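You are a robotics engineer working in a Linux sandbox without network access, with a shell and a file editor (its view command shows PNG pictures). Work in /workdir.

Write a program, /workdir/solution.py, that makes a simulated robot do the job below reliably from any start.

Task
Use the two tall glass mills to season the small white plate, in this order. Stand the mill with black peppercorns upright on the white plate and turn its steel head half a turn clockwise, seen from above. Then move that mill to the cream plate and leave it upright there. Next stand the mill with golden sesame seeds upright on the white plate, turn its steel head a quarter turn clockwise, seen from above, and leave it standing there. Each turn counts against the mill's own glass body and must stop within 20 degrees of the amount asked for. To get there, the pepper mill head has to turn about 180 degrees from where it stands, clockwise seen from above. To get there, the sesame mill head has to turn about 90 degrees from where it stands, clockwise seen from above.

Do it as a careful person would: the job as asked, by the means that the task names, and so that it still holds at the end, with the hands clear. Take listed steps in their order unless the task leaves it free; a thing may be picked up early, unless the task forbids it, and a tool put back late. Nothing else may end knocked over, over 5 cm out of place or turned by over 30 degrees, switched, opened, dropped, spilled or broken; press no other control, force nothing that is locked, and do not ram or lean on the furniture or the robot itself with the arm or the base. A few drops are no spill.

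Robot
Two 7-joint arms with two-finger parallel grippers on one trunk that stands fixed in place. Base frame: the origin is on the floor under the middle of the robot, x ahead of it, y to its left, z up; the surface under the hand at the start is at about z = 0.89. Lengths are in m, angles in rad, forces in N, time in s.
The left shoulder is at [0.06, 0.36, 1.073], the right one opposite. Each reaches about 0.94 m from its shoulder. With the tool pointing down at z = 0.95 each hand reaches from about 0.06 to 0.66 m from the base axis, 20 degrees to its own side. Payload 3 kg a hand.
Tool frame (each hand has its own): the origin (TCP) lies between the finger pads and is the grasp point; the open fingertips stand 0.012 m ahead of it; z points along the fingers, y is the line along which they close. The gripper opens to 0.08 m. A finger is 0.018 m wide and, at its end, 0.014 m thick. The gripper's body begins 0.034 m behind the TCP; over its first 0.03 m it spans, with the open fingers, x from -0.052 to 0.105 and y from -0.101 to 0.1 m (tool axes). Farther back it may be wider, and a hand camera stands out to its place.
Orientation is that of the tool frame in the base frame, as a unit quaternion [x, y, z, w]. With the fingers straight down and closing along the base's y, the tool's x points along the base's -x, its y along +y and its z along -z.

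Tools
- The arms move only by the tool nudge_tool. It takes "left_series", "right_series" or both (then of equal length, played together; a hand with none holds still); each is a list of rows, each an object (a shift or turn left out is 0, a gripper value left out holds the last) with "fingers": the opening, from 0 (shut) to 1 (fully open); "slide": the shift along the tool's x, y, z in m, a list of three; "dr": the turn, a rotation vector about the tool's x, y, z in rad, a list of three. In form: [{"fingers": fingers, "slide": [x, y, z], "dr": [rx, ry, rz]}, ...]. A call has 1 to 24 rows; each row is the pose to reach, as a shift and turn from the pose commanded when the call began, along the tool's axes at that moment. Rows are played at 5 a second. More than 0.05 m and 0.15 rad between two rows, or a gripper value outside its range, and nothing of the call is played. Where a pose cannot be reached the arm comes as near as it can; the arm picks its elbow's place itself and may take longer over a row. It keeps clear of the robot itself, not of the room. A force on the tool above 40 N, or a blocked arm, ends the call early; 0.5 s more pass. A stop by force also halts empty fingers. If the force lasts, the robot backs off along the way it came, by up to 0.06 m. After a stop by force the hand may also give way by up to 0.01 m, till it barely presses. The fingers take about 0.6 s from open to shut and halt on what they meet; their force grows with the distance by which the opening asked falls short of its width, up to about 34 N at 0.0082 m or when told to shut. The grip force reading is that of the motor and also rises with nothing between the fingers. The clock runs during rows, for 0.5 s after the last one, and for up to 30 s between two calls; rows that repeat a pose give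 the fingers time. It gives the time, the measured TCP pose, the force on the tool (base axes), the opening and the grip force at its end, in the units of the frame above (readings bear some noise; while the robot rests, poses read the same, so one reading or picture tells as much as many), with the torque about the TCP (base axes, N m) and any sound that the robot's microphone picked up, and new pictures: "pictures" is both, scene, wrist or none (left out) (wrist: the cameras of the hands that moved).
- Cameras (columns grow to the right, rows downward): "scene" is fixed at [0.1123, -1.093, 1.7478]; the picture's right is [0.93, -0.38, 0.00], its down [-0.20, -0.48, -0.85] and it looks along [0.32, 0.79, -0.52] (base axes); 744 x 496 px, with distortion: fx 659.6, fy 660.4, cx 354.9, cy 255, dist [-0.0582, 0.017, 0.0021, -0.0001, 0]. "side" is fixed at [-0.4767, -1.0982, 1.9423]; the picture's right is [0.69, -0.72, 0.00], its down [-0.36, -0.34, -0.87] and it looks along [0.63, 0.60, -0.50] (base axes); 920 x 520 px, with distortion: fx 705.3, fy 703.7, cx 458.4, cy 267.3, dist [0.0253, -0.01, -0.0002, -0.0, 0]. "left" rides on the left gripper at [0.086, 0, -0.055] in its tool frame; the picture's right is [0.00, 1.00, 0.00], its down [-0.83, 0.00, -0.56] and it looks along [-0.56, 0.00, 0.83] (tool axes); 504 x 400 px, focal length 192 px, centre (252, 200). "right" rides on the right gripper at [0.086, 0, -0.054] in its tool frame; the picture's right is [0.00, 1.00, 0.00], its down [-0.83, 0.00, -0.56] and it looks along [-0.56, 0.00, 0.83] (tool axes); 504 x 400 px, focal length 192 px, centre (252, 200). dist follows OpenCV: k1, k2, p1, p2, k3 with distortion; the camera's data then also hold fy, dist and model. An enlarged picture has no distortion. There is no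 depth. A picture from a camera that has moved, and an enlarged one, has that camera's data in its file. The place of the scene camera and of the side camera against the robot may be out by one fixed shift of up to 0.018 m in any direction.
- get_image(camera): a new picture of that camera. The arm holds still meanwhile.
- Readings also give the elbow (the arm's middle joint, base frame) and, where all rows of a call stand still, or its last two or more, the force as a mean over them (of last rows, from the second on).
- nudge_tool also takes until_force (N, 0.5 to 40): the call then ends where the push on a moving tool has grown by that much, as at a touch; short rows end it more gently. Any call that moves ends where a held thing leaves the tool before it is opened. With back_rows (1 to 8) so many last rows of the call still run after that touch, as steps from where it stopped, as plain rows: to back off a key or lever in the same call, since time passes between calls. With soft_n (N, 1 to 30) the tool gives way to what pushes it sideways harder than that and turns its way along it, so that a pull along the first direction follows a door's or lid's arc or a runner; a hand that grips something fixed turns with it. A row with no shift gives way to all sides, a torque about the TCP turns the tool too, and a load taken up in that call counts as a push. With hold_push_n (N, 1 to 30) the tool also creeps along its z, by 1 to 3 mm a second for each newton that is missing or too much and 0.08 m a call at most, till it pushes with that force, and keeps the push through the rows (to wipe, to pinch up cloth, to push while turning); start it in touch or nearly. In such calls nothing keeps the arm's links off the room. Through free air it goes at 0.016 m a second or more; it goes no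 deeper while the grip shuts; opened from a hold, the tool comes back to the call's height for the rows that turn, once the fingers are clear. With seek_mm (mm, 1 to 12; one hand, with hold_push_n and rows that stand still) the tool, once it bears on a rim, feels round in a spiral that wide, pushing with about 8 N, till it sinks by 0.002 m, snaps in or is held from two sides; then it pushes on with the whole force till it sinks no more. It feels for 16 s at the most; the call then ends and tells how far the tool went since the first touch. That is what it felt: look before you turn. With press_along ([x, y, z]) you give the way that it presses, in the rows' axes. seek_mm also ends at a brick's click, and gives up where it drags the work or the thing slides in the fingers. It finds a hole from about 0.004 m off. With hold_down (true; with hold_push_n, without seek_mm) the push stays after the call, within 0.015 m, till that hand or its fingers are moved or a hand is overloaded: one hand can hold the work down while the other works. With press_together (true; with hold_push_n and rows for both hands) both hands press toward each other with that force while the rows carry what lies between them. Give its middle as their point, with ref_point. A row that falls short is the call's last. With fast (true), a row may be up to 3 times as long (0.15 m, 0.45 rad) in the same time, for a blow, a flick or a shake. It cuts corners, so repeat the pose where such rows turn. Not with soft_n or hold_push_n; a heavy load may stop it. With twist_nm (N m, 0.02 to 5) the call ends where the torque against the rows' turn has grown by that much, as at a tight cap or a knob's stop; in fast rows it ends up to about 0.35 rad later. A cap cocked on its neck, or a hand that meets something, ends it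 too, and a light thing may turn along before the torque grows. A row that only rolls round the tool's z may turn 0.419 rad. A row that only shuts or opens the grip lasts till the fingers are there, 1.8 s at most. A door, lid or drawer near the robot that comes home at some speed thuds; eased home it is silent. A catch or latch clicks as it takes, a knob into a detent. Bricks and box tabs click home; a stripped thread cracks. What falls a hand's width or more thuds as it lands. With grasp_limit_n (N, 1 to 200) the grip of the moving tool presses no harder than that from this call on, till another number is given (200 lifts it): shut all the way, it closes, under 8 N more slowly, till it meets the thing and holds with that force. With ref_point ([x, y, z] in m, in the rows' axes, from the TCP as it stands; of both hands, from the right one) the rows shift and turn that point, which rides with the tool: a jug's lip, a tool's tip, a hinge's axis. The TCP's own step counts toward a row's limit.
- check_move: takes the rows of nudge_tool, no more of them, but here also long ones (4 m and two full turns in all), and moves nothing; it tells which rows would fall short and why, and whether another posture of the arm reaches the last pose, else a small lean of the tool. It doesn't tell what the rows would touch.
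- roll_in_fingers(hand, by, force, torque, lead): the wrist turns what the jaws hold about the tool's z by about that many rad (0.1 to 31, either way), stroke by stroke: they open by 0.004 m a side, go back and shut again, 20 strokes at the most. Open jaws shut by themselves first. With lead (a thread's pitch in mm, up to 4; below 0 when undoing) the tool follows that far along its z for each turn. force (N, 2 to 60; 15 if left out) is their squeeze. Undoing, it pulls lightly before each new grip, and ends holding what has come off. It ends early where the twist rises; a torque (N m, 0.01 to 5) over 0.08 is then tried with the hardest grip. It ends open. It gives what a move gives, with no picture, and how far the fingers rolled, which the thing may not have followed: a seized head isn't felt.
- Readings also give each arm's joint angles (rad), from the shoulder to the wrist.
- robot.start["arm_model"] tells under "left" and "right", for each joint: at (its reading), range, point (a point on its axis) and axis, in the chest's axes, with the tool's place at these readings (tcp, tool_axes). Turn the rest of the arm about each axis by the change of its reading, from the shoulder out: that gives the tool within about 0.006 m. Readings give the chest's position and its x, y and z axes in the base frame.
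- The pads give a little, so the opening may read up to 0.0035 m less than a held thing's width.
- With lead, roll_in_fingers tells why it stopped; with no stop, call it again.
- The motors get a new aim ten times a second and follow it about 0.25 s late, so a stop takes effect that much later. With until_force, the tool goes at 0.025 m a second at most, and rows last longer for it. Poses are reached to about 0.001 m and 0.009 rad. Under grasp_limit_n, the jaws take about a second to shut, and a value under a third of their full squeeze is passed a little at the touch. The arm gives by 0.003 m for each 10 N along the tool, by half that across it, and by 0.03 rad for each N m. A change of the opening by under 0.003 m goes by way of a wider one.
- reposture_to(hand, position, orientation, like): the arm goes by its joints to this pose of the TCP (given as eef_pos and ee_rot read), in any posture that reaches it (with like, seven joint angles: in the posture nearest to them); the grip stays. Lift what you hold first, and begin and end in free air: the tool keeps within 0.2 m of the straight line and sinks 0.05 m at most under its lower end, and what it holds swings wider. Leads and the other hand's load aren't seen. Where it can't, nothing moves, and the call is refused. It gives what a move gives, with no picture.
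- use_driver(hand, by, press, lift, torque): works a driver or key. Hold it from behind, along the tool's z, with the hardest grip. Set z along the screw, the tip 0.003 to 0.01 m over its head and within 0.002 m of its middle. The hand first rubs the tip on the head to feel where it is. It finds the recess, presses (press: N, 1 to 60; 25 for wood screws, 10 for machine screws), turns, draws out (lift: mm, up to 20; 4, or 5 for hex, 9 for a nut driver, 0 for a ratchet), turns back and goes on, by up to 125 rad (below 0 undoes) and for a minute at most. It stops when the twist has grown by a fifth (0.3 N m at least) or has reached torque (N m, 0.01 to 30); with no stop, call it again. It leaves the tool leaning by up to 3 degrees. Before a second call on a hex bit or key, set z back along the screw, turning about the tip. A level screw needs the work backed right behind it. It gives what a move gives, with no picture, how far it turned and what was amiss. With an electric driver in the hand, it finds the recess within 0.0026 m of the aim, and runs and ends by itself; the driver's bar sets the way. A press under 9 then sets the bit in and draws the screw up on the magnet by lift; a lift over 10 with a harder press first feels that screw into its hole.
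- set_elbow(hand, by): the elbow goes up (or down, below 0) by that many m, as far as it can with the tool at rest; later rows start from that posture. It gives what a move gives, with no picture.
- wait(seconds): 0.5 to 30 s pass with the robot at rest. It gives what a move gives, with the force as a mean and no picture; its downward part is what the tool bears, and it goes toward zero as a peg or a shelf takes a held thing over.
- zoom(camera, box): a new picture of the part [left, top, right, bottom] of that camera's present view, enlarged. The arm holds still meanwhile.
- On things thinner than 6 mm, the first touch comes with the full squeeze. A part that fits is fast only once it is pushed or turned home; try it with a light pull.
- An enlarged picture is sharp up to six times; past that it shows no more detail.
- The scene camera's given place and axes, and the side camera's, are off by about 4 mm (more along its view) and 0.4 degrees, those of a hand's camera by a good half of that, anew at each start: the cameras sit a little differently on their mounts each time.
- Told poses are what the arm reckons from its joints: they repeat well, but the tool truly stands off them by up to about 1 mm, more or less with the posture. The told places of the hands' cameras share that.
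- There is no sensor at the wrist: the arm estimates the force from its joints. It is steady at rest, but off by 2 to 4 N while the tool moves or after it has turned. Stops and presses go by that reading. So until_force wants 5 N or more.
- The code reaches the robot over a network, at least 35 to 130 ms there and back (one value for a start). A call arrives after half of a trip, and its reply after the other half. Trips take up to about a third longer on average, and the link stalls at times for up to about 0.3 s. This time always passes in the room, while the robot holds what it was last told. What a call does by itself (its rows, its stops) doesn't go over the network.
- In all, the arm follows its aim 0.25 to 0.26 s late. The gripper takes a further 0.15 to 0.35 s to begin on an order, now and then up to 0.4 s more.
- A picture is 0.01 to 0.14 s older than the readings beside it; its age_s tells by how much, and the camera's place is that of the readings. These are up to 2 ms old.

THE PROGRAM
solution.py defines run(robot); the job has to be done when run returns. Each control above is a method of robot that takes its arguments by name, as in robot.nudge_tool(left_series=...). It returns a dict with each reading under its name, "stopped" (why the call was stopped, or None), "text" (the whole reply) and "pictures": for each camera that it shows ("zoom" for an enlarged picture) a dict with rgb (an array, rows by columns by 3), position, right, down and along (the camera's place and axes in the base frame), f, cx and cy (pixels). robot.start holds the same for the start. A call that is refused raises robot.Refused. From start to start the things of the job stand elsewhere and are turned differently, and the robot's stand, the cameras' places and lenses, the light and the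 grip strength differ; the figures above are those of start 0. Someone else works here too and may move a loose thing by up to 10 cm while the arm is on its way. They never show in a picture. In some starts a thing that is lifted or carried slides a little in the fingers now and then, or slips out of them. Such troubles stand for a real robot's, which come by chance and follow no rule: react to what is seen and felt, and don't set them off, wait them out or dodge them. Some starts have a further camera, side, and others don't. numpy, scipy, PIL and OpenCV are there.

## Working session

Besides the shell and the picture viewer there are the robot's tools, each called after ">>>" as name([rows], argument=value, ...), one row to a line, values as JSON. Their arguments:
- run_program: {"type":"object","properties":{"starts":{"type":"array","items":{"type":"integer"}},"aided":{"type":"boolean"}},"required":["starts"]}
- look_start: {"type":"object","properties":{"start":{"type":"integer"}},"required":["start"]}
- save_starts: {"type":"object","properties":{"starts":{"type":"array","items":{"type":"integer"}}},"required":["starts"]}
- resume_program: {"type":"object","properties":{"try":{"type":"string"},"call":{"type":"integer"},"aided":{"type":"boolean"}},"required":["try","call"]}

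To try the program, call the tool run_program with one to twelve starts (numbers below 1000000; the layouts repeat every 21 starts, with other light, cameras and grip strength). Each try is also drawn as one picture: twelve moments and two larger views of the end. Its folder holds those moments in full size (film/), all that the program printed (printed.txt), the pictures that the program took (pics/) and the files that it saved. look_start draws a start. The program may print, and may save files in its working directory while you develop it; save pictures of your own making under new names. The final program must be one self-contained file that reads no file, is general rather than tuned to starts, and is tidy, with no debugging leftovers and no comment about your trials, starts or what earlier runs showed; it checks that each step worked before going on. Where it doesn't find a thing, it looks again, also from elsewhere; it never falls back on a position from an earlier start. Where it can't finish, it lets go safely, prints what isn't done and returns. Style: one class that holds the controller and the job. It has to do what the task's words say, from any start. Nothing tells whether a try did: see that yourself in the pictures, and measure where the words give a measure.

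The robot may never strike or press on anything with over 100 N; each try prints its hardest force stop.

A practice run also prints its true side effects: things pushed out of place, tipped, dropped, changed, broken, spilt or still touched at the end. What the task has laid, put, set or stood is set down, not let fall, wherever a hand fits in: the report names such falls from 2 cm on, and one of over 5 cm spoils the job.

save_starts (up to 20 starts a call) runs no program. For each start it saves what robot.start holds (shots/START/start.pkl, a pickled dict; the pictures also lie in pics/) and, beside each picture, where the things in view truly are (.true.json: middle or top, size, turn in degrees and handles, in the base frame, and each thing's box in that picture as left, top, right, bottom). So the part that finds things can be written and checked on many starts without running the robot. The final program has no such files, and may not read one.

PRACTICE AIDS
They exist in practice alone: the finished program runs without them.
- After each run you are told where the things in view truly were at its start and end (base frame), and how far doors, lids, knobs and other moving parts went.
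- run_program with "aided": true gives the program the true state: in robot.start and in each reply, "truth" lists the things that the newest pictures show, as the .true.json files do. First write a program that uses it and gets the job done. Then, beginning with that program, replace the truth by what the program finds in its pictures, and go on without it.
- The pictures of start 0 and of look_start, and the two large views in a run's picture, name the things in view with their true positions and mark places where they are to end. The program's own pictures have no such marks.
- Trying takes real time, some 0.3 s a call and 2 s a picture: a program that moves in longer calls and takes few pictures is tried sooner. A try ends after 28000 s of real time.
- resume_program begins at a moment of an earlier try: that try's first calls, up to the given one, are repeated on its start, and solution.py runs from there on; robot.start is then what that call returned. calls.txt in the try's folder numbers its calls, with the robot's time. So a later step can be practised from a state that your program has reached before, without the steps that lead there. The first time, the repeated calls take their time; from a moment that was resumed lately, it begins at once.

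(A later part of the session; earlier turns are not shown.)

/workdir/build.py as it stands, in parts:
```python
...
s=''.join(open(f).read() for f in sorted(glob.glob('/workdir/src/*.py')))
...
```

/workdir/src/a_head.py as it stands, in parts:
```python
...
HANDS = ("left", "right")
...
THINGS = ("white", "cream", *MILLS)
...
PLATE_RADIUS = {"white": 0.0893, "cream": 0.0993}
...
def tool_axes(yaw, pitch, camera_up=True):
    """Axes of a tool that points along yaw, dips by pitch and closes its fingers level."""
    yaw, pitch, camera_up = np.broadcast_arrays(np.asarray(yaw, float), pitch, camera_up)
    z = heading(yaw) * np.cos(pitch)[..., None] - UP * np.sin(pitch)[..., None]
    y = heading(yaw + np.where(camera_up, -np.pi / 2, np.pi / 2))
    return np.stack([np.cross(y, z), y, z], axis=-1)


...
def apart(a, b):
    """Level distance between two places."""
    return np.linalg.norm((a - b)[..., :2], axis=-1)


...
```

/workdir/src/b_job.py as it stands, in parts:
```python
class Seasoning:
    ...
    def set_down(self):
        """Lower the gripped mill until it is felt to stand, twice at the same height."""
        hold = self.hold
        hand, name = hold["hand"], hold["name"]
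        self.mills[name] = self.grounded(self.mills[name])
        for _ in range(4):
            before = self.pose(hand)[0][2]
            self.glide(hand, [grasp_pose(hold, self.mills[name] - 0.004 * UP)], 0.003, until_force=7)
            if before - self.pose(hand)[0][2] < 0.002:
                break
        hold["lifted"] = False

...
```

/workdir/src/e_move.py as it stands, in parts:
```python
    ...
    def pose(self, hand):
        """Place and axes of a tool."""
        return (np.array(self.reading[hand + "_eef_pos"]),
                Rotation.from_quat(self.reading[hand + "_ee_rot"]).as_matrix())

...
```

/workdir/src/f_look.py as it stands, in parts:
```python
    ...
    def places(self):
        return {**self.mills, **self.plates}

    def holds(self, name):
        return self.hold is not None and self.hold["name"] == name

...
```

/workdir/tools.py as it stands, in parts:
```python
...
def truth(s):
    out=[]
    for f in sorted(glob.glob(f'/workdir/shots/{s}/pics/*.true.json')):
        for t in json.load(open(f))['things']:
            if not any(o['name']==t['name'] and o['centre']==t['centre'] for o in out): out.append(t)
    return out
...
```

```bash
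cd /workdir && cat src/e_move.py src/f_look.py src/z_run.py build.py
```

```text
    # ---------------------------------------------------------------- motion

    def pose(self, hand):
        """Place and axes of a tool."""
        return (np.array(self.reading[hand + "_eef_pos"]),
                Rotation.from_quat(self.reading[hand + "_ee_rot"]).as_matrix())

    def joints(self, hand):
        return np.array(self.reading[hand + "_joint angles"])

    def opening(self, hand):
        return self.reading[hand + "_width"]

    def nudge(self, hand, rows, **options):
        """Play rows on one hand. Tells whether they ran to their end."""
        self.reading = self.robot.nudge_tool(**{hand + "_series": rows}, **options)
        return not self.reading["stopped"]

    def set_fingers(self, hand, opening):
        if abs(self.opening(hand) - opening) > 0.002:
            self.nudge(hand, [{"fingers": float(opening / FULL_OPENING)}] * 2)

    def grip(self, hand, widths):
        self.set_fingers(hand, 0.0)
        return self.grips(hand, widths)

    def grips(self, hand, widths):
        """Whether the fingers press on something of such a width; a slack grip gets a moment to take."""
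        if self.reading[hand + "_grasp_force"] < 5:
            self.reading = self.robot.wait(seconds=0.5)
        return widths[0] < self.opening(hand) < widths[1] and self.reading[hand + "_grasp_force"] > 5

    def glide(self, hand, poses, step=0.025, **options):
        """Move a tool in straight lines through poses, by a step for each row. Tells whether it got there."""
        path = [self.pose(hand)]
        for pose in poses:
            path += between(path[-1], pose, step)
        for first in range(1, len(path), 24):
            (place, axes), part = self.pose(hand), path[first:first + 24]
            rows = [{"slide": ((goal - place) @ axes).tolist(),
                     "dr": Rotation.from_matrix(axes.T @ goal_axes).as_rotvec().tolist()}
                    for goal, goal_axes in part]
            if not self.nudge(hand, rows, **options) or np.linalg.norm(self.pose(hand)[0] - part[-1][0]) > 0.006:
                return False
        return True

    def can_glide(self, hand, *pose):
        """Whether a straight move is clear of all that is known."""
        if self.sink is None:
            return True
        places, axes = (np.array(part)[:, None] for part in zip(*between(self.pose(hand), pose, 0.02)))
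        track, holds = self.follow(hand, self.joints(hand)[None], places, axes)
        return holds.all() and self.clearance(hand, track, self.opening(hand)).min() > GOOD

    def travel(self, hand, goal):
        """Go through free air to a posture. Tells whether the arm got there."""
        route = self.plan_route(hand, goal)
        if route is None:
            return False
        for joints in spread(route, (np.abs(np.diff(route, axis=0)).max(1) / 0.9).astype(int) + 1):
            place, axes = self.tool_pose(hand, joints)
            try:
                self.reading = self.robot.reposture_to(
                    hand=hand, position=place.tolist(), like=joints.tolist(),
                    orientation=Rotation.from_matrix(axes).as_quat().tolist())
            except self.robot.Refused:
                return False
            if self.reading["stopped"] or np.abs(self.joints(hand) - joints).max() > 0.15:
                return False
        return True

    def park(self, hand):
        for _ in range(TRIES):
            if np.abs(self.joints(hand) - self.rest[hand]).max() < 0.15 or self.travel(hand, self.rest[hand]):
                return
        raise RuntimeError(f"the {hand} arm finds no way back")

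    # ---------------------------------------------------------------- pictures

    def build_mount(self, hand):
        """A hand camera's place and axes in the tool frame, and the counter's tone as it sees it."""
        picture = self.robot.start["pictures"][hand]
        place, axes = self.pose(hand)
        middle = lattice(np.array([0.53, -0.05, COUNTER]), (0.17, 0.3), 0.01)
        self.mounts[hand] = dict(
            picture, position=(picture["position"] - place) @ axes, sideways=0.0,
            counter=np.nanmedian(sample(picture, tones(picture["rgb"]), middle[None])[0], axis=0),
            **{key: picture[key] @ axes for key in ("right", "down", "along")})

    def centre_mount(self, hand):
        """Measure how far a camera sits to the side: the open fingers are each other's mirror image."""
        mount, pad = self.mounts[hand], np.array([0, 0.048, -0.003])
        lasting = np.min([np.hypot(*np.gradient(cv2.GaussianBlur(tones(view["rgb"])[..., 0], (0, 0), 1)))
                          for view in (mount, self.snap(hand, True))], axis=0).clip(0, 0.1)
        column, row = project(mount, pad).astype(int)
        match = cv2.matchTemplate(lasting[row - 38:row + 38, ::-1][:, column - 55:column + 55].copy(),
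                                  lasting[row - 35:row + 35, column - 30:column + 30], cv2.TM_CCOEFF_NORMED)
        if match.max() > 0.45:
            depth = (pad - mount["position"]) @ mount["along"]
            mount["sideways"] = (match.max(0).argmax() - 25) / 2 * depth / mount["f"]

    def snap(self, hand, whole):
        """A view from a hand: the whole picture, or one enlarged around the known things."""
        mount = self.mounts[hand]
        place, axes = self.pose(hand)
        size = mount["rgb"].shape[1::-1]
        box = np.array([(0, 0), size])
        if not whole:
            camera = dict(mount, position=place + axes @ mount["position"],
                          **{key: axes @ mount[key] for key in ("right", "down", "along")})
            near = np.vstack([lattice(0, (0.16, 0.16), 0.16), MILL_HEIGHT * UP])
            pixels = project(camera, np.vstack([thing + near for thing in self.places().values()]))
            box = np.clip([pixels.min(0), pixels.max(0)], [[0], [60]], size - np.array([[60], [0]]))
        reply = self.robot.zoom(camera=hand, box=box.astype(int).ravel().tolist())
        return self.prepare(hand, reply["pictures"]["zoom"])

    def prepare(self, hand, picture):
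        """Add a picture's tones against the counter's, with the robot's own parts blanked out."""
        mount = self.mounts[hand]
        view = dict(picture, position=picture["position"] + mount["sideways"] * np.array(picture["right"]))
        outlines = []
        for owner, arm in self.arms.items():
            centres = self.balls(owner, self.joints(owner), self.opening(owner))
            for centre, radius in zip(centres, arm["radii"] + 0.004):
                ray = centre - view["position"]
                if ray @ view["along"] > radius:
                    across = np.linalg.svd(ray[None])[2][1:] / np.sqrt(radius ** -2 - 1 / (ray @ ray))
                    outlines.append(centre + CIRCLE[::4, :2] @ across)
        view["tones"] = tones(picture["rgb"]) - mount["counter"]
        view["tones"][covered(view, outlines)] = np.nan
        return view

    def top_view(self, view, height):
        """A view's tones on the grid at a height above the counter, with the mills blanked out."""
        hidden = covered(view, mill_outlines(self.mills.values()))
        return sample(view, np.where(hidden[..., None], np.nan, view["tones"]), GRID + height * UP)

    @staticmethod
    def match_outline(top, outline, normals, least_seen):
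        """How well a top view's edges follow an outline, for each cell of the grid.

        The normals point to the paler side. If less than the least share of
        the outline is in sight, that counts against the match.
        """
        cells = np.round(outline[:, :2] / CELL).astype(int)
        pad, (rows, columns) = np.abs(cells).max(), GRID.shape[:2]
        along_x, along_y = np.gradient(cv2.GaussianBlur(top @ PALENESS, (3, 3), 0.9))
        slope = np.pad(np.nan_to_num(along_x + 1j * along_y), pad).astype(np.complex64)
        direction = slope / np.hypot(np.abs(slope), EDGE_NOISE)
        signed, unsigned, sight = direction * np.abs(direction), direction ** 2, np.float32(slope != 0)
        fit = seen = 0
        for (i, j), (x, y, _) in zip(cells + pad, normals):
            window, back = np.s_[i:i + rows, j:j + columns], complex(x, -y)
            fit = fit + (signed[window] * back + unsigned[window] * back ** 2).real / 2
            seen = seen + sight[window]
        return fit / np.maximum(seen, least_seen * len(cells))

    def find_sink(self, view):
        """The sink's far left corner, from the strong edges of its sides and of the counter's front."""
        sides = [(-far, 0, 0, 0, 1, 0) for far in np.linspace(0.04, SINK_DEPTH - 0.04, 20)]
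        sides += [(x, -far, 0, paler, 0, 0) for far in np.linspace(0.04, 0.2, 10)
                  for x, paler in ((0, 1), (-SINK_DEPTH, -1))]
        sides += [(-SINK_FROM_EDGE, y, 0, 1, 0, 0) for y in np.linspace(0, 0.5, 10)]
        fit = self.match_outline(0.3 * self.top_view(view, 0), *np.hsplit(np.array(sides), 2), 0.65)
        self.q = [fit.max(), fit[apart(GRID, peak(GRID, fit)) > 0.03].max()]  # DEV
        return peak(GRID, fit)[:2] if fit.max() > 0.68 else None

    def in_range(self, places, near):
        """Whether places are on the free part of the counter, and near a place if one is given."""
        x, y = np.moveaxis(places[..., :2] - self.sink, -1, 0)
        free = (x > -SINK_FROM_EDGE) & (x < 0.19) & (y > 0) & (y < 0.84)
        return free if near is None else free & (apart(places, near) < 0.14)

    def find_plate(self, view, name, near):
        """A plate's floor, from its rim; its tone tells the cream plate from the white one."""
        radius, top = PLATE_RADIUS[name], self.top_view(view, PLATE_RIM)
        fit = self.match_outline(top, radius * CIRCLE, -CIRCLE, 0.4) * self.in_range(GRID, near)
        self.q = [fit.max(), 0]  # DEV
        while fit.max() > 0.56:
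            middle = peak(GRID, fit)
            yellowness = top[apart(GRID, middle) < radius, 2]
            self.q = [fit.max(), fit[apart(GRID, middle) > 0.03].max(), np.nanmedian(yellowness)]  # DEV
            if (np.nanmedian(yellowness) > 0.045) == (name == "cream"):
                return middle + PLATE_FLOOR * UP
            fit[apart(GRID, middle) < 0.05] = 0
        return None

    def find_mill(self, view, name, near):
        """An upright mill's foot, from the outline of its black or golden filling."""
        brightness, redness, yellowness = np.moveaxis(cv2.GaussianBlur(view["tones"], (3, 3), 0.8), -1, 0)
        if name == "pepper":
            likeness = ramp(brightness, -0.8, -1.5) * ramp(redness, -0.3, -0.1) * ramp(yellowness, 0.5, 0.35)
        else:
            likeness = ramp(yellowness - 0.7 * redness, 0.09, 0.23) * ramp(redness, -0.2, 0)
        others = [foot for other, foot in self.mills.items() if other != name]
        likeness[covered(view, mill_outlines(others)) & (likeness < 0.5)] = np.nan
        feet = GRID[::3, ::3][self.in_range(GRID[::3, ::3], near)]
        for margin, needed in ((0.008, 0.75), (0.005, 0.5)):
            feet = self.grounded(feet)
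            scores = self.match_filling(view, likeness, feet, margin)
            self.q = [scores.max(), scores[apart(feet, peak(feet, scores)) > 0.04].max()] if margin > 0.006 else self.q + [scores.max()]  # DEV
            if scores.max() < needed:
                return None
            foot = peak(feet, scores)
            feet = lattice(foot, (0.014, 0.014), 0.001)
        return self.grounded(foot)

    @staticmethod
    def match_filling(view, likeness, feet, margin):
        """The contrast across the filling's sides and its bottom, for mills at these places."""
        outline = [(height, side, 0) for height in np.linspace(0.02, 0.08, 5) for side in (-1, 1)]
        outline += [(FILL_BOTTOM, turn, -1) for turn in np.linspace(-0.65, 0.65, 10)]
        heights, turns, ends = np.repeat(outline, 2, axis=0).T
        gaps = np.tile([margin - 0.003, margin], len(outline))
        inner, outer = (sample(view, likeness, around(
            view, feet, FILL_RADIUS - FILL_TAPER * heights + gap, heights + ends * gap / 2, turns))
            for gap in (-gaps, gaps))
        contrast = (inner - outer).reshape(len(feet), 2, -1)
        return (np.nan_to_num(contrast).mean(2) / np.isfinite(contrast).mean(2).clip(0.5)).mean(1)

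    # ---------------------------------------------------------------- keeping track of things

    def look(self, *hands, anywhere=False):
        """Update the places of the things that these hands' cameras show, and give their names."""
        found = set()
        for hand in sorted(hands, reverse=True):
            view = self.snap(hand, anywhere)
            if self.sink is None:
                self.sink = self.find_sink(view)
            for name in THINGS:
                if self.sink is not None and not self.holds(name):
                    find = self.find_mill if name in MILLS else self.find_plate
                    place = find(view, name, None if anywhere else self.places()[name])
                    if place is not None:
                        self.record(name, place, view["position"])
                        found.add(name)
        return found

    def record(self, name, place, eye):
        """Merge a sighting with those from other viewpoints, or start afresh if the thing has moved."""
        places, sightings = self.mills if name in MILLS else self.plates, self.sightings[name]
        ray, key = place - eye, tuple(eye.round(1))
        across = np.eye(3) - np.outer(ray, ray) / (ray @ ray)
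        weight = across[:2, :2] / (0.0007 + 0.004 * np.linalg.norm(ray)) ** 2
        change = (place - (sightings[key][1] if key in sightings else places.get(name, place)))[:2]
        if change @ weight @ change > (8 if key in sightings else 25):
            sightings.clear()
        sightings[key] = weight, place
        merged = np.linalg.solve(sum(weight for weight, _ in sightings.values()),
                                 sum(weight @ seen[:2] for weight, seen in sightings.values()))
        places[name] = np.append(merged, place[2])

    def search(self, names, hands):
        """Look for things where they were, then anywhere, then from elsewhere. Gives those not found."""
        missing = set(names)
        if len(self.places()) == len(THINGS):
            missing -= self.look(*hands)
        if missing:
            missing -= self.look(*hands, anywhere=True)
        for elsewhere in VIEWPOINTS[1:]:
            for hand in hands:
                if missing and self.can_glide(hand, *viewpoint(hand, *elsewhere)):
                    back = self.pose(hand)
                    self.glide(hand, [viewpoint(hand, *elsewhere)], 0.04)
                    missing -= self.look(hand, anywhere=True)
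                    self.glide(hand, [back], 0.04)
        return missing

    def locate(self):
        missing = self.search(THINGS, HANDS)
        if missing:
            raise RuntimeError("cannot find " + ", ".join(
                f"the {name} mill standing" if name in MILLS else f"the {name} plate" for name in missing))

    def places(self):
        return {**self.mills, **self.plates}

    def holds(self, name):
        return self.hold is not None and self.hold["name"] == name

    def moved_since(self, places):
        return any(apart(place, places[name]) > 0.015
                   for name, place in self.places().items() if not self.holds(name))

    def over_rim(self, foot):
        return any(0.025 < apart(foot, floor) < PLATE_RADIUS[name] + MILL_RADIUS + 0.005
                   for name, floor in self.plates.items())

    def grounded(self, feet):
        """The same places at the height of the counter or of the plate below them."""
        plates = sum(apart(feet, floor) < PLATE_RADIUS[name] for name, floor in self.plates.items())
        return feet + UP * (COUNTER + PLATE_FLOOR * (plates > 0) - feet[..., 2])[..., None]


def run(robot):
    Seasoning(robot).run()
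import sys,glob
s=''.join(open(f).read() for f in sorted(glob.glob('/workdir/src/*.py')))
if len(sys.argv)>1: s+=open('/workdir/'+sys.argv[1]).read()
else: s=''.join(l for l in s.splitlines(True) if not l.rstrip().endswith('# DEV'))
compile(s,'solution.py','exec'); open('/workdir/solution.py','w').write(s); print(len(s.splitlines()),'lines')
```

```bash
cd /workdir && cat dev_truth.py offline.py ev.py tools.py; ls runs | tail -20
```

```text
# ======================= DEV (truth driven) =======================
import pickle, time, traceback
np.set_printoptions(precision=4,suppress=True,linewidth=200)
LOG=open('log.txt','w')
def log(*a): print(*a,file=LOG,flush=True)
LAY=np.array([[0.373, -0.305, 0, 0], [0.611, -0.284, 0, 0.05], [0.664, -0.185, 0.1, 0], [0.601, -0.253, 0, 0], [0.627, -0.229, 0, 0.1], [0.615, -0.206, 0, 0], [0.516, -0.356, 0, 0], [0.748, -0.265, 0.05, 0], [0.384, -0.176, 0, 0], [0.578, -0.263, 0, -0.05], [0.622, -0.19, 0, 0], [0.638, -0.333, 0, -0.05], [0.552, -0.378, 0.05, -0.05], [0.59, -0.215, 0.1, 0.1], [0.468, -0.272, 0.05, 0.05], [0.593, -0.234, 0, 0.1], [0.395, -0.29, 0, 0], [0.362, -0.234, 0, -0.05], [0.436, -0.321, 0, 0], [0.414, -0.194, 0, 0], [0.677, -0.261, 0, 0]])
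class Proxy:
    def __init__(s,robot):
        s._r=robot; s.start=robot.start; s.Refused=robot.Refused; s.n=0; s.truth={}; s.eat(robot.start); s.fresh=set()
    def eat(s,r):
        s.fresh=set()
        for t in r.get('truth') or []:
            n={'pepper mill':'pepper','sesame mill':'sesame','pepper mill head':'pepper head','sesame mill head':'sesame head'}.get(t['name'])
            if t['name']=='side plate': n='white' if t['size'][0]<0.19 else 'cream'
            if n: s.truth[n]=t; s.fresh.add(n)
            if t['name']=='wooden spatula' and 'spatula' not in s.truth: s.truth['spatula']=t
    def __getattr__(s,name):
        f=getattr(s._r,name)
        def g(**kw):
            s.n+=1
            try: r=f(**kw)
            except s.Refused as e:
                log(s.n,name,'REFUSED',e,kw); raise
            s.eat(r)
            h=kw.get('hand') or ('left' if 'left_series' in kw else 'right' if 'right_series' in kw else None)
            if h and 'time' in r and h+'_eef_pos' in r:
                log(' ',s.n,name[:4],h[0],r['time'],r[h+'_eef_pos'],'F',r[h+'_contact_force'],'w',r[h+'_width'],r[h+'_grasp_force'],
                    'dq %.3f'%np.abs(np.array(kw['like'])-r[h+'_joint angles']).max() if 'like' in kw else '',r['stopped'] or '',
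                    [(k,r[k]) for k in r if not k.startswith(('left_','right_','chest','truth','pict','text','time','stopped','left joints','right joints'))] or '')
            return r
        return g
def brief(r):
    if isinstance(r,dict): return {k:(brief(v) if isinstance(v,dict) else len(v) if isinstance(v,list) else round(float(v),3) if isinstance(v,(float,np.floating)) else v) for k,v in r.items() if not isinstance(v,np.ndarray)}
    if isinstance(r,tuple): return [brief(x) for x in r]
    return r
def trace(cls,names):
    for n in names:
        def w(f,n=n):
            def g(self,*a,**k):
                t=time.process_time(); quiet=n.startswith(('plan','best'))
                if not quiet: log('>',n,[x for x in a if isinstance(x,str)])
                r=f(self,*a,**k)
                if quiet or r is not None: log('<',n,len(r) if isinstance(r,list) else brief(r),'%.1fs'%(time.process_time()-t))
                return r
            return g
        setattr(cls,n,w(getattr(cls,n)))
class Dev(Seasoning):
    shots=[]
    def tplace(s,n):
        t=s.robot.truth[n]; c=t['centre']
        return np.array([c[0],c[1],t['foot_top_z'][0]+(0.006 if n in PLATE_RADIUS else 0)])
    def keep(s,tag,hand,p):
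        s.shots.append(dict(tag=tag,hand=hand,n=s.robot.n,cam={k:v for k,v in p.items() if k!='rgb'},truth=dict(s.robot.truth),fresh=set(s.robot.fresh),hold=s.hold and dict(s.hold),sink=s.sink,
            reading={k:v for k,v in s.reading.items() if k.startswith(('left_','right_'))},png=cv2.imencode('.png',p['rgb'])[1]))
    def look(s,hand):
        close=s.pose(hand)[0][2]<1.15
        if not s.mills or close or len(s.shots)<4: s.keep('close' if close else 'far',hand,s.snap(hand))
        if not close:
            c=s.camera(hand); P=np.array([s.tplace(n)+d for n in('white','cream','pepper','sesame') for d in([.12,.12,0],[.12,-.12,0],[-.12,.12,0],[-.12,-.12,0],[0,0,.22])])-c['position']
            u=c['cx']+c['f']*(P@c['right'])/(P@c['along']); v=c['cy']+c['f']*(P@c['down'])/(P@c['along'])
            s.keep('zoom',hand,s.robot.zoom(camera=hand,box=[max(0,int(u.min())),max(0,int(v.min())),min(504,int(u.max())),min(400,int(v.max()))])['pictures']['zoom'])
        for n in('white','cream','pepper','sesame'):
            D=s.plates if n in PLATE_RADIUS else s.mills
            if s.holds(n) and s.hold['lifted']: continue
            if n in D and apart(D[n],s.tplace(n))>0.004: log('   MOVED',n,D[n],s.tplace(n))
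            D[n]=s.tplace(n)
            if s.robot.truth[n]['tilt']>20: raise RuntimeError('toppled')
        return {'white','cream','pepper','sesame'}
    def look_in_hand(s):
        h,n=s.hold['hand'],s.hold['name']; s.keep('hand',h,s.snap(h)); f=s.tplace(n); p,A=s.pose(h)
        log('   in hand',(f-p)@tool_axes(s.hold['yaw'],0.0),'tilt',s.robot.truth[n]['tilt'],s.robot.truth[n+' head']['now'])
        if apart(f,p)>0.012: return False
        s.mills[n]=f; s.hold['height']=p[2]-f[2]; return True
    def locate(s,*names):
        if s.sink is None: s.snap('left'); s.snap('right'); s.sink=LAY[np.abs(LAY[:,:2]-s.tplace('cream')[:2]).sum(1).argmin(),2:]+(0.745,-0.46); log('sink',s.sink)
        for h in HANDS:
            if not(s.hold and s.hold['hand']==h): s.look(h)
trace(Dev,'bring grind finish give_up move_mill make_room reach carry put_aside withdraw hold_for_turning turn_head plan_fetch plan_onward plan_hold plan_route plan_detour'.split())
def run(robot):
    p=Proxy(robot); j=Dev(p)
    try: j.run()
    except Exception: log(traceback.format_exc()); print(traceback.format_exc()[-600:])
    pickle.dump(dict(start=robot.start,shots=j.shots),open('shots.pkl','wb'))
    print('calls',p.n,'shots',len(j.shots))
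from ev import *
from multiprocessing import Pool
REST=shots('009_start7')['shots'][0]['reading']
def make(n,seed=0,noise=0.003):
    j=job(load(n)); j.reading=dict(REST); j.random=np.random.default_rng(seed); g=np.random.default_rng(seed+100*n); j.rest={h:j.joints(h) for h in HANDS}
    j.sink=np.array([0.745,-0.473])+OFF.get(n%21,(0,0))+g.normal(0,noise,2)
    for t in truth(n):
        c=t['centre'][:2]+g.normal(0,noise,2)
        if t['name'] in('pepper mill','sesame mill'): j.mills[t['name'][:6]]=np.r_[c,0.89]
        if t['name']=='side plate': j.plates['white' if t['size'][0]<0.19 else 'cream']=np.r_[c,0.896]
    return j
def G(g): return '%s%.0f/%.0f/%.0f/%.0f'%(g['hand'][0],np.degrees(g['yaw']),np.degrees(g['pitch']),g['height']*1e3,g['opening']*1e3)
def F(j,n,pl):
    p=j.plan_fetch(n,j.plates[pl]); r=p and j.plan_route(p['grasp']['hand'],p['grasp']['stage']); j.mills[n]=j.plates[pl]
    return 'NONE' if not p else '%s c%.2f%s'%(G(p['grasp']),p['clear'],'' if r else ' NOROUTE')
def one(a):
    n,seed=a; j=make(n,seed); t=time.time(); o='%d.%d pep %s'%(n,seed,F(j,'pepper','white'))
    k=j.plan_turn('pepper'); o+=' | turn '+('NONE' if not k else '%s span%.0f p%.0f c%.2f'%(G(k['grasp']),np.degrees(k['span']),np.degrees(np.arcsin(-k['axes'][2,2])),k['clear']))
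    return o+' | cream %s | ses %s %.0fs'%(F(j,'pepper','cream'),F(j,'sesame','white'),time.time()-t)
if __name__=='__main__':
    A=[(int(n),s) for n in sys.argv[2:] for s in range(int(sys.argv[1]))]
    for o in Pool(2).imap(one,A): print(o,flush=True)
import sys,time,warnings; from tools import *
np.set_printoptions(precision=2,suppress=True,linewidth=200)
exec(''.join(open(f).read() for f in sorted(glob.glob('/workdir/src/*.py'))))
OFF={1:(0,.05),2:(.1,0),4:(0,.1),7:(.05,0),9:(0,-.05),11:(0,-.05),12:(.05,-.05),13:(.1,.1),14:(.05,.05),15:(0,.1),17:(0,-.05)}
class R: pass
def job(start): r=R(); r.start=start; return Seasoning(r)
def tplace(s,n): t=s['truth'][n]; return np.r_[t['centre'][:2],t['foot_top_z'][0]+(0.006 if n in PLATE_RADIUS else 0)]
def setup(j,s):
    j.reading=s['reading']; j.sink=s['sink']; j.hold=s['hold']
    j.mills={n:tplace(s,n) for n in MILLS}; j.plates={n:tplace(s,n) for n in PLATE_RADIUS}
    return j.prepare(s['hand'],s['pic'])
RUNS=sorted(os.path.basename(os.path.dirname(f)) for f in glob.glob('/workdir/runs/*/shots.pkl'))
import pickle, json, glob, os, numpy as np
def load(s): return pickle.load(open(f'/workdir/shots/{s}/start.pkl','rb'))
def truth(s):
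    out=[]
    for f in sorted(glob.glob(f'/workdir/shots/{s}/pics/*.true.json')):
        for t in json.load(open(f))['things']:
            if not any(o['name']==t['name'] and o['centre']==t['centre'] for o in out): out.append(t)
    return out
import cv2
from PIL import Image
def pic(path):
    p={k:(np.array(v) if isinstance(v,list) else v) for k,v in json.load(open(path+'.json')).items()}
    p['rgb']=np.array(Image.open(path+'.png').convert('RGB')); return p
def proj(p,X):
    d=np.asarray(X,float)-p['position']; z=d@p['along']; x=d@p['right']/z; y=d@p['down']/z
    if 'dist' in p:
        k1,k2,p1,p2,k3=p['dist']; r2=x*x+y*y; g=1+k1*r2+k2*r2**2+k3*r2**3
        x,y=x*g+2*p1*x*y+p2*(r2+2*x*x), y*g+p1*(r2+2*y*y)+2*p2*x*y
    return np.stack([p['cx']+p['f']*x,p['cy']+p.get('fy',p['f'])*y],-1)
def rect(p,O,U,V,us,vs):
    X=np.asarray(O)+us[None,:,None]*np.asarray(U)+vs[:,None,None]*np.asarray(V)
    uv=proj(p,X).astype(np.float32)-0.5
    return cv2.remap(p['rgb'],uv[...,0],uv[...,1],cv2.INTER_CUBIC)
def save(im,n): Image.fromarray(np.ascontiguousarray(im)).save('/workdir/v/'+n+'.png')
def ray(p,u,v):
    x=(u-p['cx'])/p['f']; y=(v-p['cy'])/p.get('fy',p['f'])
    if 'dist' in p:
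        x,y=cv2.undistortPoints(np.array([[[x,y]]],float),np.eye(3),np.array(p['dist']))[0,0]
    d=p['along']+x*p['right']+y*p['down']; return d/np.linalg.norm(d)
def grid(ims,n,name,size=None):
    if size: ims=[cv2.resize(i,size,interpolation=cv2.INTER_AREA) for i in ims]
    ims=list(ims)+[np.zeros_like(ims[0])]*(-len(ims)%n)
    save(np.vstack([np.hstack(ims[i:i+n]) for i in range(0,len(ims),n)]),name)
def tri(obs):
    A=np.zeros((3,3));b=np.zeros(3)
    for p,u,v in obs:
        d=ray(p,u,v); M=np.eye(3)-np.outer(d,d); A+=M; b+=M@p['position']
    return np.linalg.solve(A,b)
def shots(run):
    d=pickle.load(open(glob.glob(f'/workdir/runs/{run}/shots.pkl')[0],'rb'))
    for s in d['shots']: s['pic']=dict(s['cam'],rgb=cv2.imdecode(s['png'],1))
    return d
003_start5
004_start5
005_start7
006_start7
007_start3
008_start7
009_start7
010_start43
010_start46
010_start47
010_start50
010_start52
010_start57
010_start60
010_start61
```

View /workdir/start0/pics/000_scene.png

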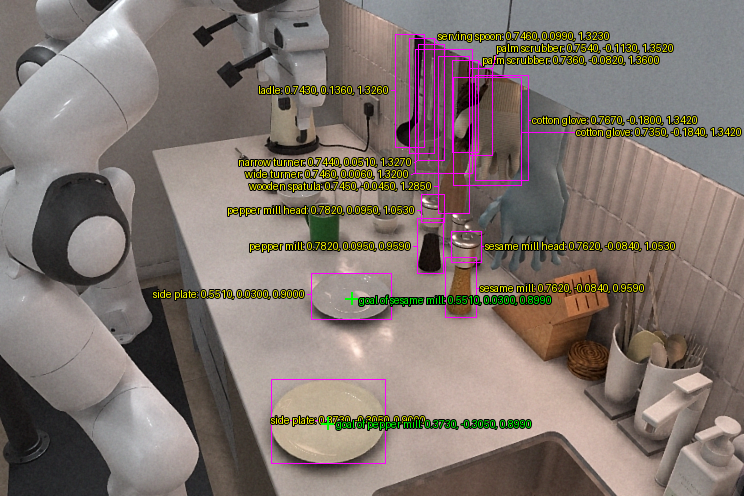

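```bash
cd /workdir && cat > dev_log.py <<'EOF'

# ======================= DEV (logging only) =======================
import pickle, time, traceback
np.set_printoptions(precision=4,suppress=True,linewidth=200)
LOG=open('log.txt','w')
def log(*a): print(*a,file=LOG,flush=True)
class Proxy:
    def __init__(s,robot):
        s._r=robot; s.start=robot.start; s.Refused=robot.Refused; s.n=0; s.truth={}; s.eat(robot.start); s.events=[]; s.t=0
    def eat(s,r):
        s.fresh=set()
        for t in r.get('truth') or []:
            n={'pepper mill':'pepper','sesame mill':'sesame','pepper mill head':'pepper head','sesame mill head':'sesame head'}.get(t['name'])
            if t['name']=='side plate': n='white' if t['size'][0]<0.19 else 'cream'
            if n: s.truth[n]=t; s.fresh.add(n)
    def __getattr__(s,name):
        f=getattr(s._r,name)
        def g(**kw):
            s.n+=1
            try: r=f(**kw)
            except s.Refused as e:
                log(s.n,name,'REFUSED',e,kw); s.events.append('%d refused'%s.n); raise
            s.eat(r); s.t=r.get('time',s.t)
            h=kw.get('hand') or ('left' if 'left_series' in kw else 'right' if 'right_series' in kw else None)
            if h and 'time' in r and h+'_eef_pos' in r:
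                extra=[(k,r[k]) for k in r if not k.startswith(('left_','right_','chest','truth','pict','text','time','stopped','left joints','right joints'))]
                log(' ',s.n,name[:4],h[0],r['time'],r[h+'_eef_pos'],'F',r[h+'_contact_force'],'w',r[h+'_width'],r[h+'_grasp_force'],
                    'dq %.3f'%np.abs(np.array(kw['like'])-r[h+'_joint angles']).max() if 'like' in kw else '',r['stopped'] or '',extra or '')
                if extra or (r['stopped'] and kw.get('until_force')!=7): s.events.append('%d %s %s'%(s.n,str(r['stopped'])[:40],str(extra or '')[:40]))
            elif name=='wait': log(' ',s.n,'wait',r['time'],[(r[x+'_width'],r[x+'_grasp_force']) for x in HANDS])
            return r
        return g
def brief(r):
    if isinstance(r,dict): return {k:(brief(v) if isinstance(v,dict) else len(v) if isinstance(v,list) else round(float(v),3) if isinstance(v,(float,np.floating)) else v) for k,v in r.items() if not isinstance(v,np.ndarray)}
    if isinstance(r,tuple): return [brief(x) for x in r]
    return r
def trace(cls,names):
    for n in names:
        def w(f,n=n):
            def g(self,*a,**k):
                t=time.process_time(); quiet=n.startswith(('plan','best'))
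                if not quiet: log('>',n,[x for x in a if isinstance(x,str)])
                if n in('make_room','put_aside','give_up'): self.robot.events.append('%d %s'%(self.robot.n,n))
                r=f(self,*a,**k)
                if quiet or r is not None: log('<',n,len(r) if isinstance(r,list) else brief(r),'%.1fs'%(time.process_time()-t))
                if (quiet and r is None) or r is False: self.robot.events.append('%d %s fail'%(self.robot.n,n))
                return r
            return g
        if hasattr(cls,n): setattr(cls,n,w(getattr(cls,n)))
class Dev(Seasoning):
    shots=[]; last={}; worst={}
    def tplace(s,n):
        t=s.robot.truth[n]; c=t['centre']
        return np.array([c[0],c[1],t['foot_top_z'][0]+(0.006 if n in PLATE_RADIUS else 0)])
    def prepare(s,hand,p):
        s.shots.append(dict(hand=hand,n=s.robot.n,cam={k:v for k,v in p.items() if k!='rgb'},truth=dict(s.robot.truth),fresh=set(s.robot.fresh),hold=s.hold and dict(s.hold),sink=s.sink,
            mills=dict(s.mills),plates=dict(s.plates),sideways={h:s.mounts[h]['sideways'] for h in HANDS},
            reading={k:v for k,v in s.reading.items() if k.startswith(('left_','right_'))},png=cv2.imencode('.png',p['rgb'])[1]))
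        log('  shot',len(s.shots)-1,hand,'call',s.robot.n,'f %.0f'%p['f'])
        for n in s.robot.fresh&set(THINGS):
            if n in s.last and not s.holds(n) and not s.last[n][1] and apart(s.last[n][0],s.tplace(n))>0.004:
                log('   MOVED',n,s.last[n][0],s.tplace(n)); s.robot.events.append('%d MOVED %s %.0fmm'%(s.robot.n,n,1e3*apart(s.last[n][0],s.tplace(n))))
            s.last[n]=s.tplace(n),s.holds(n)
            if s.holds(n):
                log('   in hand',((s.tplace(n)-s.pose(s.hold['hand'])[0])@tool_axes(s.hold['yaw'],0.0)*1e3).round(1),'tilt',s.robot.truth[n]['tilt'])
        return super().prepare(hand,p)
    def report(s,n,r):
        e='' if r is None or n not in s.robot.truth else ((r-s.tplace(n))[:2]*1e3).round(1)
        log('     ',n,'NOT FOUND' if r is None else r[:2],e,np.round(s.q,2),'' if n in s.robot.fresh else 'stale'); return r
    def find_mill(s,v,n,near): return s.report(n,super().find_mill(v,n,near))
    def find_plate(s,v,n,near): return s.report(n,super().find_plate(v,n,near))
    def find_sink(s,v): r=super().find_sink(v); log('      sink',r,np.round(s.q,2)); return r
    def look(s,*h,**k):
        r=super().look(*h,**k)
        if s.robot.truth: log('   merged',{n:((p-s.tplace(n))[:2]*1e3).round(1).tolist() for n,p in s.places().items() if n in s.robot.truth})
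        return r
trace(Dev,'bring grind give_up move_mill make_room take carry put_aside withdraw turn_head plan_fetch plan_onward plan_turn plan_route plan_detour travel inspect'.split())
def run(robot):
    p=Proxy(robot); j=Dev(p)
    try: j.run()
    except Exception: log(traceback.format_exc()); print(traceback.format_exc()[-600:])
    pickle.dump(dict(start=robot.start,shots=j.shots),open('shots.pkl','wb'))
    print('calls',p.n,'shots',len(j.shots),'events',p.events[:14])
EOF
python build.py dev_log.py; df -h /workdir | tail -1
```

```text
1204 lines
/dev/vda        252G  2.1G   80G   3% /
```

>>> run_program(starts=[0], aided=true)

```text
start 0: the program ran to its end; ended at 228 s after 154 calls; force stops 0; side effects: none; picture: runs/011_start0/film.png
truly, at the start (base frame, m): pepper mill middle [0.782, 0.095, 0.959], turned 119.0 degrees; side plate middle [0.551, 0.03, 0.9], turned 126.0 degrees; pepper mill head middle [0.782, 0.095, 1.053], turned to 0.0 degrees (shut 0.0, open 360.0); side plate middle [0.373, -0.305, 0.9], turned 174.0 degrees; sesame mill middle [0.762, -0.084, 0.959], turned 65.0 degrees; sesame mill head middle [0.762, -0.084, 1.053], turned to 0.0 degrees (shut 0.0, open 360.0); cotton glove middle [0.735, -0.184, 1.342], its own corners [[0.681, -0.134, 1.339], [0.697, -0.165, 1.267], [0.772, -0.226, 1.265], [0.761, -0.197, 1.436]], 22% lying open; cotton glove loop middle [0.744, -0.182, 1.447], turned -91.0 degrees; serving spoon middle [0.746, 0.099, 1.323], turned -38.0 degrees; ladle middle [0.743, 0.136, 1.326], turned -38.0 degrees; palm scrubber middle [0.736, -0.082, 1.36], turned -150.0 degrees; narrow turner middle [0.744, 0.051, 1.327], turned -38.0 degrees; palm scrubber middle [0.754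, -0.113, 1.352], turned -150.0 degrees; wide turner middle [0.746, 0.006, 1.32], turned -38.0 degrees; cotton glove middle [0.767, -0.18, 1.342], its own corners [[0.73, -0.138, 1.265], [0.741, -0.167, 1.436], [0.821, -0.23, 1.339], [0.805, -0.199, 1.267]], 23% lying open; wooden spatula middle [0.745, -0.045, 1.285], turned -38.0 degrees
truly, at the end (base frame, m): pepper mill middle [0.372, -0.302, 0.966], turned 99.0 degrees; side plate middle [0.551, 0.03, 0.9], turned 126.0 degrees; pepper mill head middle [0.372, -0.302, 1.059], turned to -179.7 degrees (shut 0.0, open 360.0); side plate middle [0.373, -0.305, 0.9], turned 174.0 degrees; sesame mill middle [0.55, 0.027, 0.966], turned 66.0 degrees; sesame mill head middle [0.55, 0.027, 1.059], turned to -90.0 degrees (shut 0.0, open 360.0); rubber glove middle [0.74, -0.3, 1.285], its own corners [[0.672, -0.261, 1.217], [0.675, -0.28, 1.226], [0.799, -0.334, 1.149], [0.775, -0.308, 1.449]], 15% lying open; rubber glove middle [0.762, -0.287, 1.285], its own corners [[0.696, -0.244, 1.217], [0.727, -0.279, 1.448], [0.826, -0.312, 1.149], [0.805, -0.294, 1.234]], 16% lying open; cotton glove middle [0.735, -0.184, 1.342], its own corners [[0.681, -0.134, 1.339], [0.697, -0.165, 1.267], [0.772, -0.226, 1.265], [0.761, -0.197, 1.436]], 22% lying open
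truly, parts that move: pepper mill head turns from 0 (shut) to 360 (open) degrees: 0 at the start, -179.7 to 0.1 on the way, -179.7 at the end; sesame mill head turns from 0 (shut) to 360 (open) degrees: 0 at the start, -90 to 0 on the way, -90 at the end; room light switch turns from -5 (shut) to 5 (open) degrees: 5 at the start, 5 to 5 on the way, 5 at the end
Done: turned the pepper mill by 181 and the sesame mill by 90 degrees.
calls 154 shots 49 events []
```

```bash
cd /workdir && grep -v "^  [0-9]" runs/011_start0/log.txt | cut -c1-150 | head -150
```

```text
  shot 0 left call 2 f 192
  shot 1 right call 4 f 192
  shot 2 right call 5 f 192
      sink [ 0.746  -0.4719] [0.8  0.67]
      white [0.552  0.0306] [1.  0.6] [ 0.75  0.37 -0.02] 
      cream [ 0.372 -0.304] [-1.  1.] [0.78 0.35 0.09] 
      pepper [0.7843 0.1   ] [2.3 5. ] [0.88 0.47 0.73] 
      sesame [ 0.7656 -0.0794] [3.6 4.6] [0.99 0.56 0.84] 
  shot 3 left call 6 f 192
      white [0.552  0.0344] [1.  4.4] [ 0.63  0.58 -0.02] 
      cream NOT FOUND  [0.49 0.  ] 
      pepper [0.785  0.0963] [3.  1.3] [0.91 0.39 0.77] 
      sesame [ 0.7667 -0.0834] [4.7 0.6] [0.87 0.5  0.67] 
   merged {'pepper': [1.7, 2.9], 'sesame': [3.1, 3.3], 'white': [1.6, 2.7], 'cream': [-1.0, 1.0]}
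  shot 4 right call 7 f 281
      white [0.552 0.033] [1. 3.] [ 0.77  0.15 -0.02] 
      cream [ 0.372 -0.304] [-1.  1.] [0.78 0.24 0.09] 
      pepper [0.7853 0.1006] [3.3 5.6] [0.95 0.58 0.84] 
      sesame [ 0.7653 -0.0802] [3.3 3.8] [1.   0.57 0.92] 
  shot 5 left call 8 f 375
      white [0.5519 0.0348] [0.9 4.8] [ 0.66  0.15 -0.02] 
      cream [ 0.376  -0.2961] [3.  8.9] [0.62 0.24 0.1 ] 
      pepper [0.7821 0.0983] [0.1 3.3] [0.95 0.4  0.93] 
      sesame [ 0.7625 -0.0801] [0.5 3.9] [0.96 0.51 0.87] 
   merged {'pepper': [1.0, 3.3], 'sesame': [1.9, 3.1], 'white': [1.2, 4.0], 'cream': [0.3, 2.0]}
> bring ['pepper', 'white']
< plan_fetch {'grasp': {'hand': 'left', 'yaw': 0.256, 'pitch': 0.0, 'height': 0.11, 'opening': 0.08, 'way_in': 0.142, 'clear': 1.0, 'cost': 0.0}, 'way
> move_mill ['pepper']
> take ['pepper']
> travel ['left']
< plan_route 2 0.0s
< travel True 0.0s
  shot 6 left call 12 f 192
      white NOT FOUND  [0.31 0.  ] 
      cream NOT FOUND  [-0.  0.] 
      pepper [0.784  0.0947] [ 2.  -0.3] [0.95 0.39 0.94] 
      sesame NOT FOUND  [0.55 0.5 ] 
   merged {'pepper': [1.8, 0.6], 'sesame': [1.9, 3.1], 'white': [1.2, 4.0], 'cream': [0.3, 2.0]}
  shot 7 left call 14 f 192
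      white NOT FOUND  [0.19 0.  ] 
      cream NOT FOUND  [-0.  0.] 
      pepper [0.7833 0.0945] [ 1.3 -0.5] [0.95 0.39 0.95] 
      sesame NOT FOUND  [0.71 0.5 ] 
   merged {'pepper': [1.4, 0.3], 'sesame': [1.9, 3.1], 'white': [1.2, 4.0], 'cream': [0.3, 2.0]}
  shot 8 left call 16 f 192
      white NOT FOUND  [0.26 0.  ] 
      cream NOT FOUND  [-0.  0.] 
      pepper [0.784  0.0948] [ 2.  -0.2] [0.93 0.36 0.9 ] 
      sesame NOT FOUND  [0.57 0.5 ] 
   merged {'pepper': [1.7, 0.1], 'sesame': [1.9, 3.1], 'white': [1.2, 4.0], 'cream': [0.3, 2.0]}
  shot 9 left call 18 f 192
      white NOT FOUND  [0.23 0.  ] 
      cream NOT FOUND  [-0.  0.] 
      pepper [0.7852 0.0953] [3.2 0.3] [0.85 0.35 0.75] 
      sesame NOT FOUND  [0.3  0.24] 
   merged {'pepper': [2.3, 0.2], 'sesame': [1.9, 3.1], 'white': [1.2, 4.0], 'cream': [0.3, 2.0]}
< take True 1.1s
> carry ['white']
  shot 10 right call 21 f 281
   in hand [-110.6    0.2   -2.3] tilt 0
      white [0.551 0.034] [-0.  4.] [ 0.84  0.21 -0.01] 
      cream [ 0.372 -0.304] [-1.  1.] [0.78 0.22 0.09] 
      sesame [ 0.7656 -0.0796] [3.6 4.4] [1.   0.55 0.92] 
   merged {'pepper': [2.3, 0.2], 'sesame': [1.9, 3.4], 'white': [0.6, 4.7], 'cream': [0.3, 2.0]}
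< plan_onward {'grasp': {'hand': 'left', 'yaw': 0.256, 'pitch': 0.0, 'height': 0.11, 'opening': 0.08, 'way_in': 0.142, 'clear': 1.0, 'cost': 0.0, 'nam
  shot 11 right call 23 f 273
   in hand [-110.3   -0.1   -2.3] tilt 0
      white [0.552  0.0339] [1.  3.9] [ 0.8   0.19 -0.01] 
      cream [ 0.372 -0.304] [-1.  1.] [0.78 0.24 0.09] 
      sesame [ 0.7656 -0.0794] [3.6 4.6] [1.   0.57 0.93] 
   merged {'pepper': [2.2, 0.5], 'sesame': [1.9, 3.5], 'white': [1.1, 4.4], 'cream': [0.3, 2.0]}
  shot 12 right call 25 f 282
   in hand [-110.7    0.8   -2.2] tilt 0
      white [0.552 0.034] [1. 4.] [ 0.93  0.32 -0.01] 
      cream [ 0.372 -0.304] [-1.  1.] [0.79 0.22 0.09] 
      sesame [ 0.7656 -0.0796] [3.6 4.4] [1.   0.56 0.92] 
   merged {'pepper': [1.9, 1.3], 'sesame': [1.9, 3.4], 'white': [1.1, 4.4], 'cream': [0.3, 2.0]}
  shot 13 right call 27 f 296
   in hand [-111.     0.9   -2.5] tilt 0
      white [0.548 0.034] [-3.  4.] [ 0.79  0.21 -0.01] 
      cream [ 0.372 -0.304] [-1.  1.] [0.79 0.25 0.09] 
      sesame [ 0.7652 -0.0799] [3.2 4.1] [1.   0.55 0.92] 
   merged {'pepper': [2.2, 1.5], 'sesame': [1.8, 3.3], 'white': [-0.9, 5.4], 'cream': [0.3, 2.0]}
  shot 14 right call 30 f 296
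   in hand [-110.6    0.8   -2.5] tilt 0
      white [0.548 0.034] [-3.  4.] [ 0.83  0.22 -0.01] 
      cream [ 0.372 -0.304] [-1.  1.] [0.79 0.22 0.09] 
      sesame [ 0.7647 -0.0807] [2.7 3.3] [1.   0.55 0.91] 
   merged {'pepper': [2.2, 1.5], 'sesame': [1.8, 2.9], 'white': [-0.9, 5.4], 'cream': [0.3, 2.0]}
> withdraw []
> travel ['left']
< plan_route 3 0.0s
< travel True 0.0s
  shot 15 right call 36 f 296
      white [0.5515 0.032 ] [0.5 2. ] [ 0.7   0.19 -0.02] 
      cream [ 0.372 -0.304] [-1.  1.] [0.79 0.23 0.09] 
      pepper [0.55   0.0376] [0.  4.6] [1.   0.45 0.96] 
      sesame [ 0.7647 -0.0807] [2.7 3.3] [1.   0.57 0.93] 
  shot 16 left call 37 f 444
      white [0.5512 0.0348] [0.2 4.8] [ 0.64  0.22 -0.01] 
      cream [ 0.3758 -0.2964] [2.8 8.6] [0.6  0.21 0.09] 
      pepper [0.5506 0.0363] [0.6 3.3] [1.   0.46 0.99] 
      sesame [ 0.7624 -0.0801] [0.4 3.9] [0.96 0.5  0.91] 
   merged {'pepper': [0.1, 4.0], 'sesame': [1.8, 3.0], 'white': [0.8, 3.5], 'cream': [0.3, 1.9]}
> grind ['pepper']
> bring ['pepper', 'white']
< plan_turn {'hand': 'left', 'grasp': {'hand': 'right', 'yaw': 1.418, 'pitch': 0.0, 'height': 0.098, 'opening': 0.08, 'way_in': 0.1, 'clear': 1.0, 'co
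> take ['pepper']
> travel ['right']
< plan_route 2 0.0s
< travel True 0.0s
  shot 17 right call 41 f 192
      white [0.552 0.024] [ 1. -6.] [ 0.59  0.29 -0.02] 
      cream NOT FOUND  [-0.  0.] 
      pepper [0.55  0.029] [ 0. -4.] [1.   0.35 0.96] 
      sesame NOT FOUND  [0.3  0.29] 
   merged {'pepper': [0.1, -1.8], 'sesame': [1.8, 3.0], 'white': [1.1, -3.4], 'cream': [0.3, 1.9]}
  shot 18 right call 43 f 192
      white [0.552 0.024] [ 1. -6.] [ 0.8   0.23 -0.02] 
      cream NOT FOUND  [-0.  0.] 
      pepper [0.55   0.0285] [ 0.  -4.5] [1.   0.4  0.95] 
      sesame NOT FOUND  [0.5  0.11] 
   merged {'pepper': [0.2, -2.1], 'sesame': [1.8, 3.0], 'white': [1.1, -3.4], 'cream': [0.3, 1.9]}
  shot 19 right call 45 f 192
      white NOT FOUND  [0.28 0.  ] 
      cream NOT FOUND  [-0.  0.] 
      pepper [0.55  0.029] [ 0. -4.] [0.99 0.34 0.93] 
      sesame NOT FOUND  [0.03 0.02] 
   merged {'pepper': [0.1, -2.3], 'sesame': [1.8, 3.0], 'white': [1.1, -3.4], 'cream': [0.3, 1.9]}
< take True 0.8s
> turn_head ['pepper']
> travel ['left']
< plan_route 2 0.0s
< travel True 0.0s
> travel ['left']
< plan_route 2 0.0s
< travel True 0.0s
> withdraw []
> travel ['right']
< plan_route 2 0.0s
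< travel True 0.0s
  shot 20 right call 68 f 297
      white [0.5509 0.0321] [-0.1  2.1] [ 0.65  0.21 -0.02] 
      cream [ 0.372 -0.304] [-1.  1.] [0.78 0.22 0.09] 
      pepper [0.549  0.0363] [-1.   3.3] [1.   0.45 0.95] 
      sesame [ 0.7634 -0.0816] [1.4 2.4] [1.   0.58 0.95] 
  shot 21 left call 69 f 446
      white [0.5509 0.0327] [-0.1  2.7] [ 0.63  0.18 -0.01] 
      cream [ 0.376 -0.296] [3. 9.] [0.63 0.21 0.09] 
      pepper [0.5508 0.0359] [0.8 2.9] [1.   0.45 0.99] 
```

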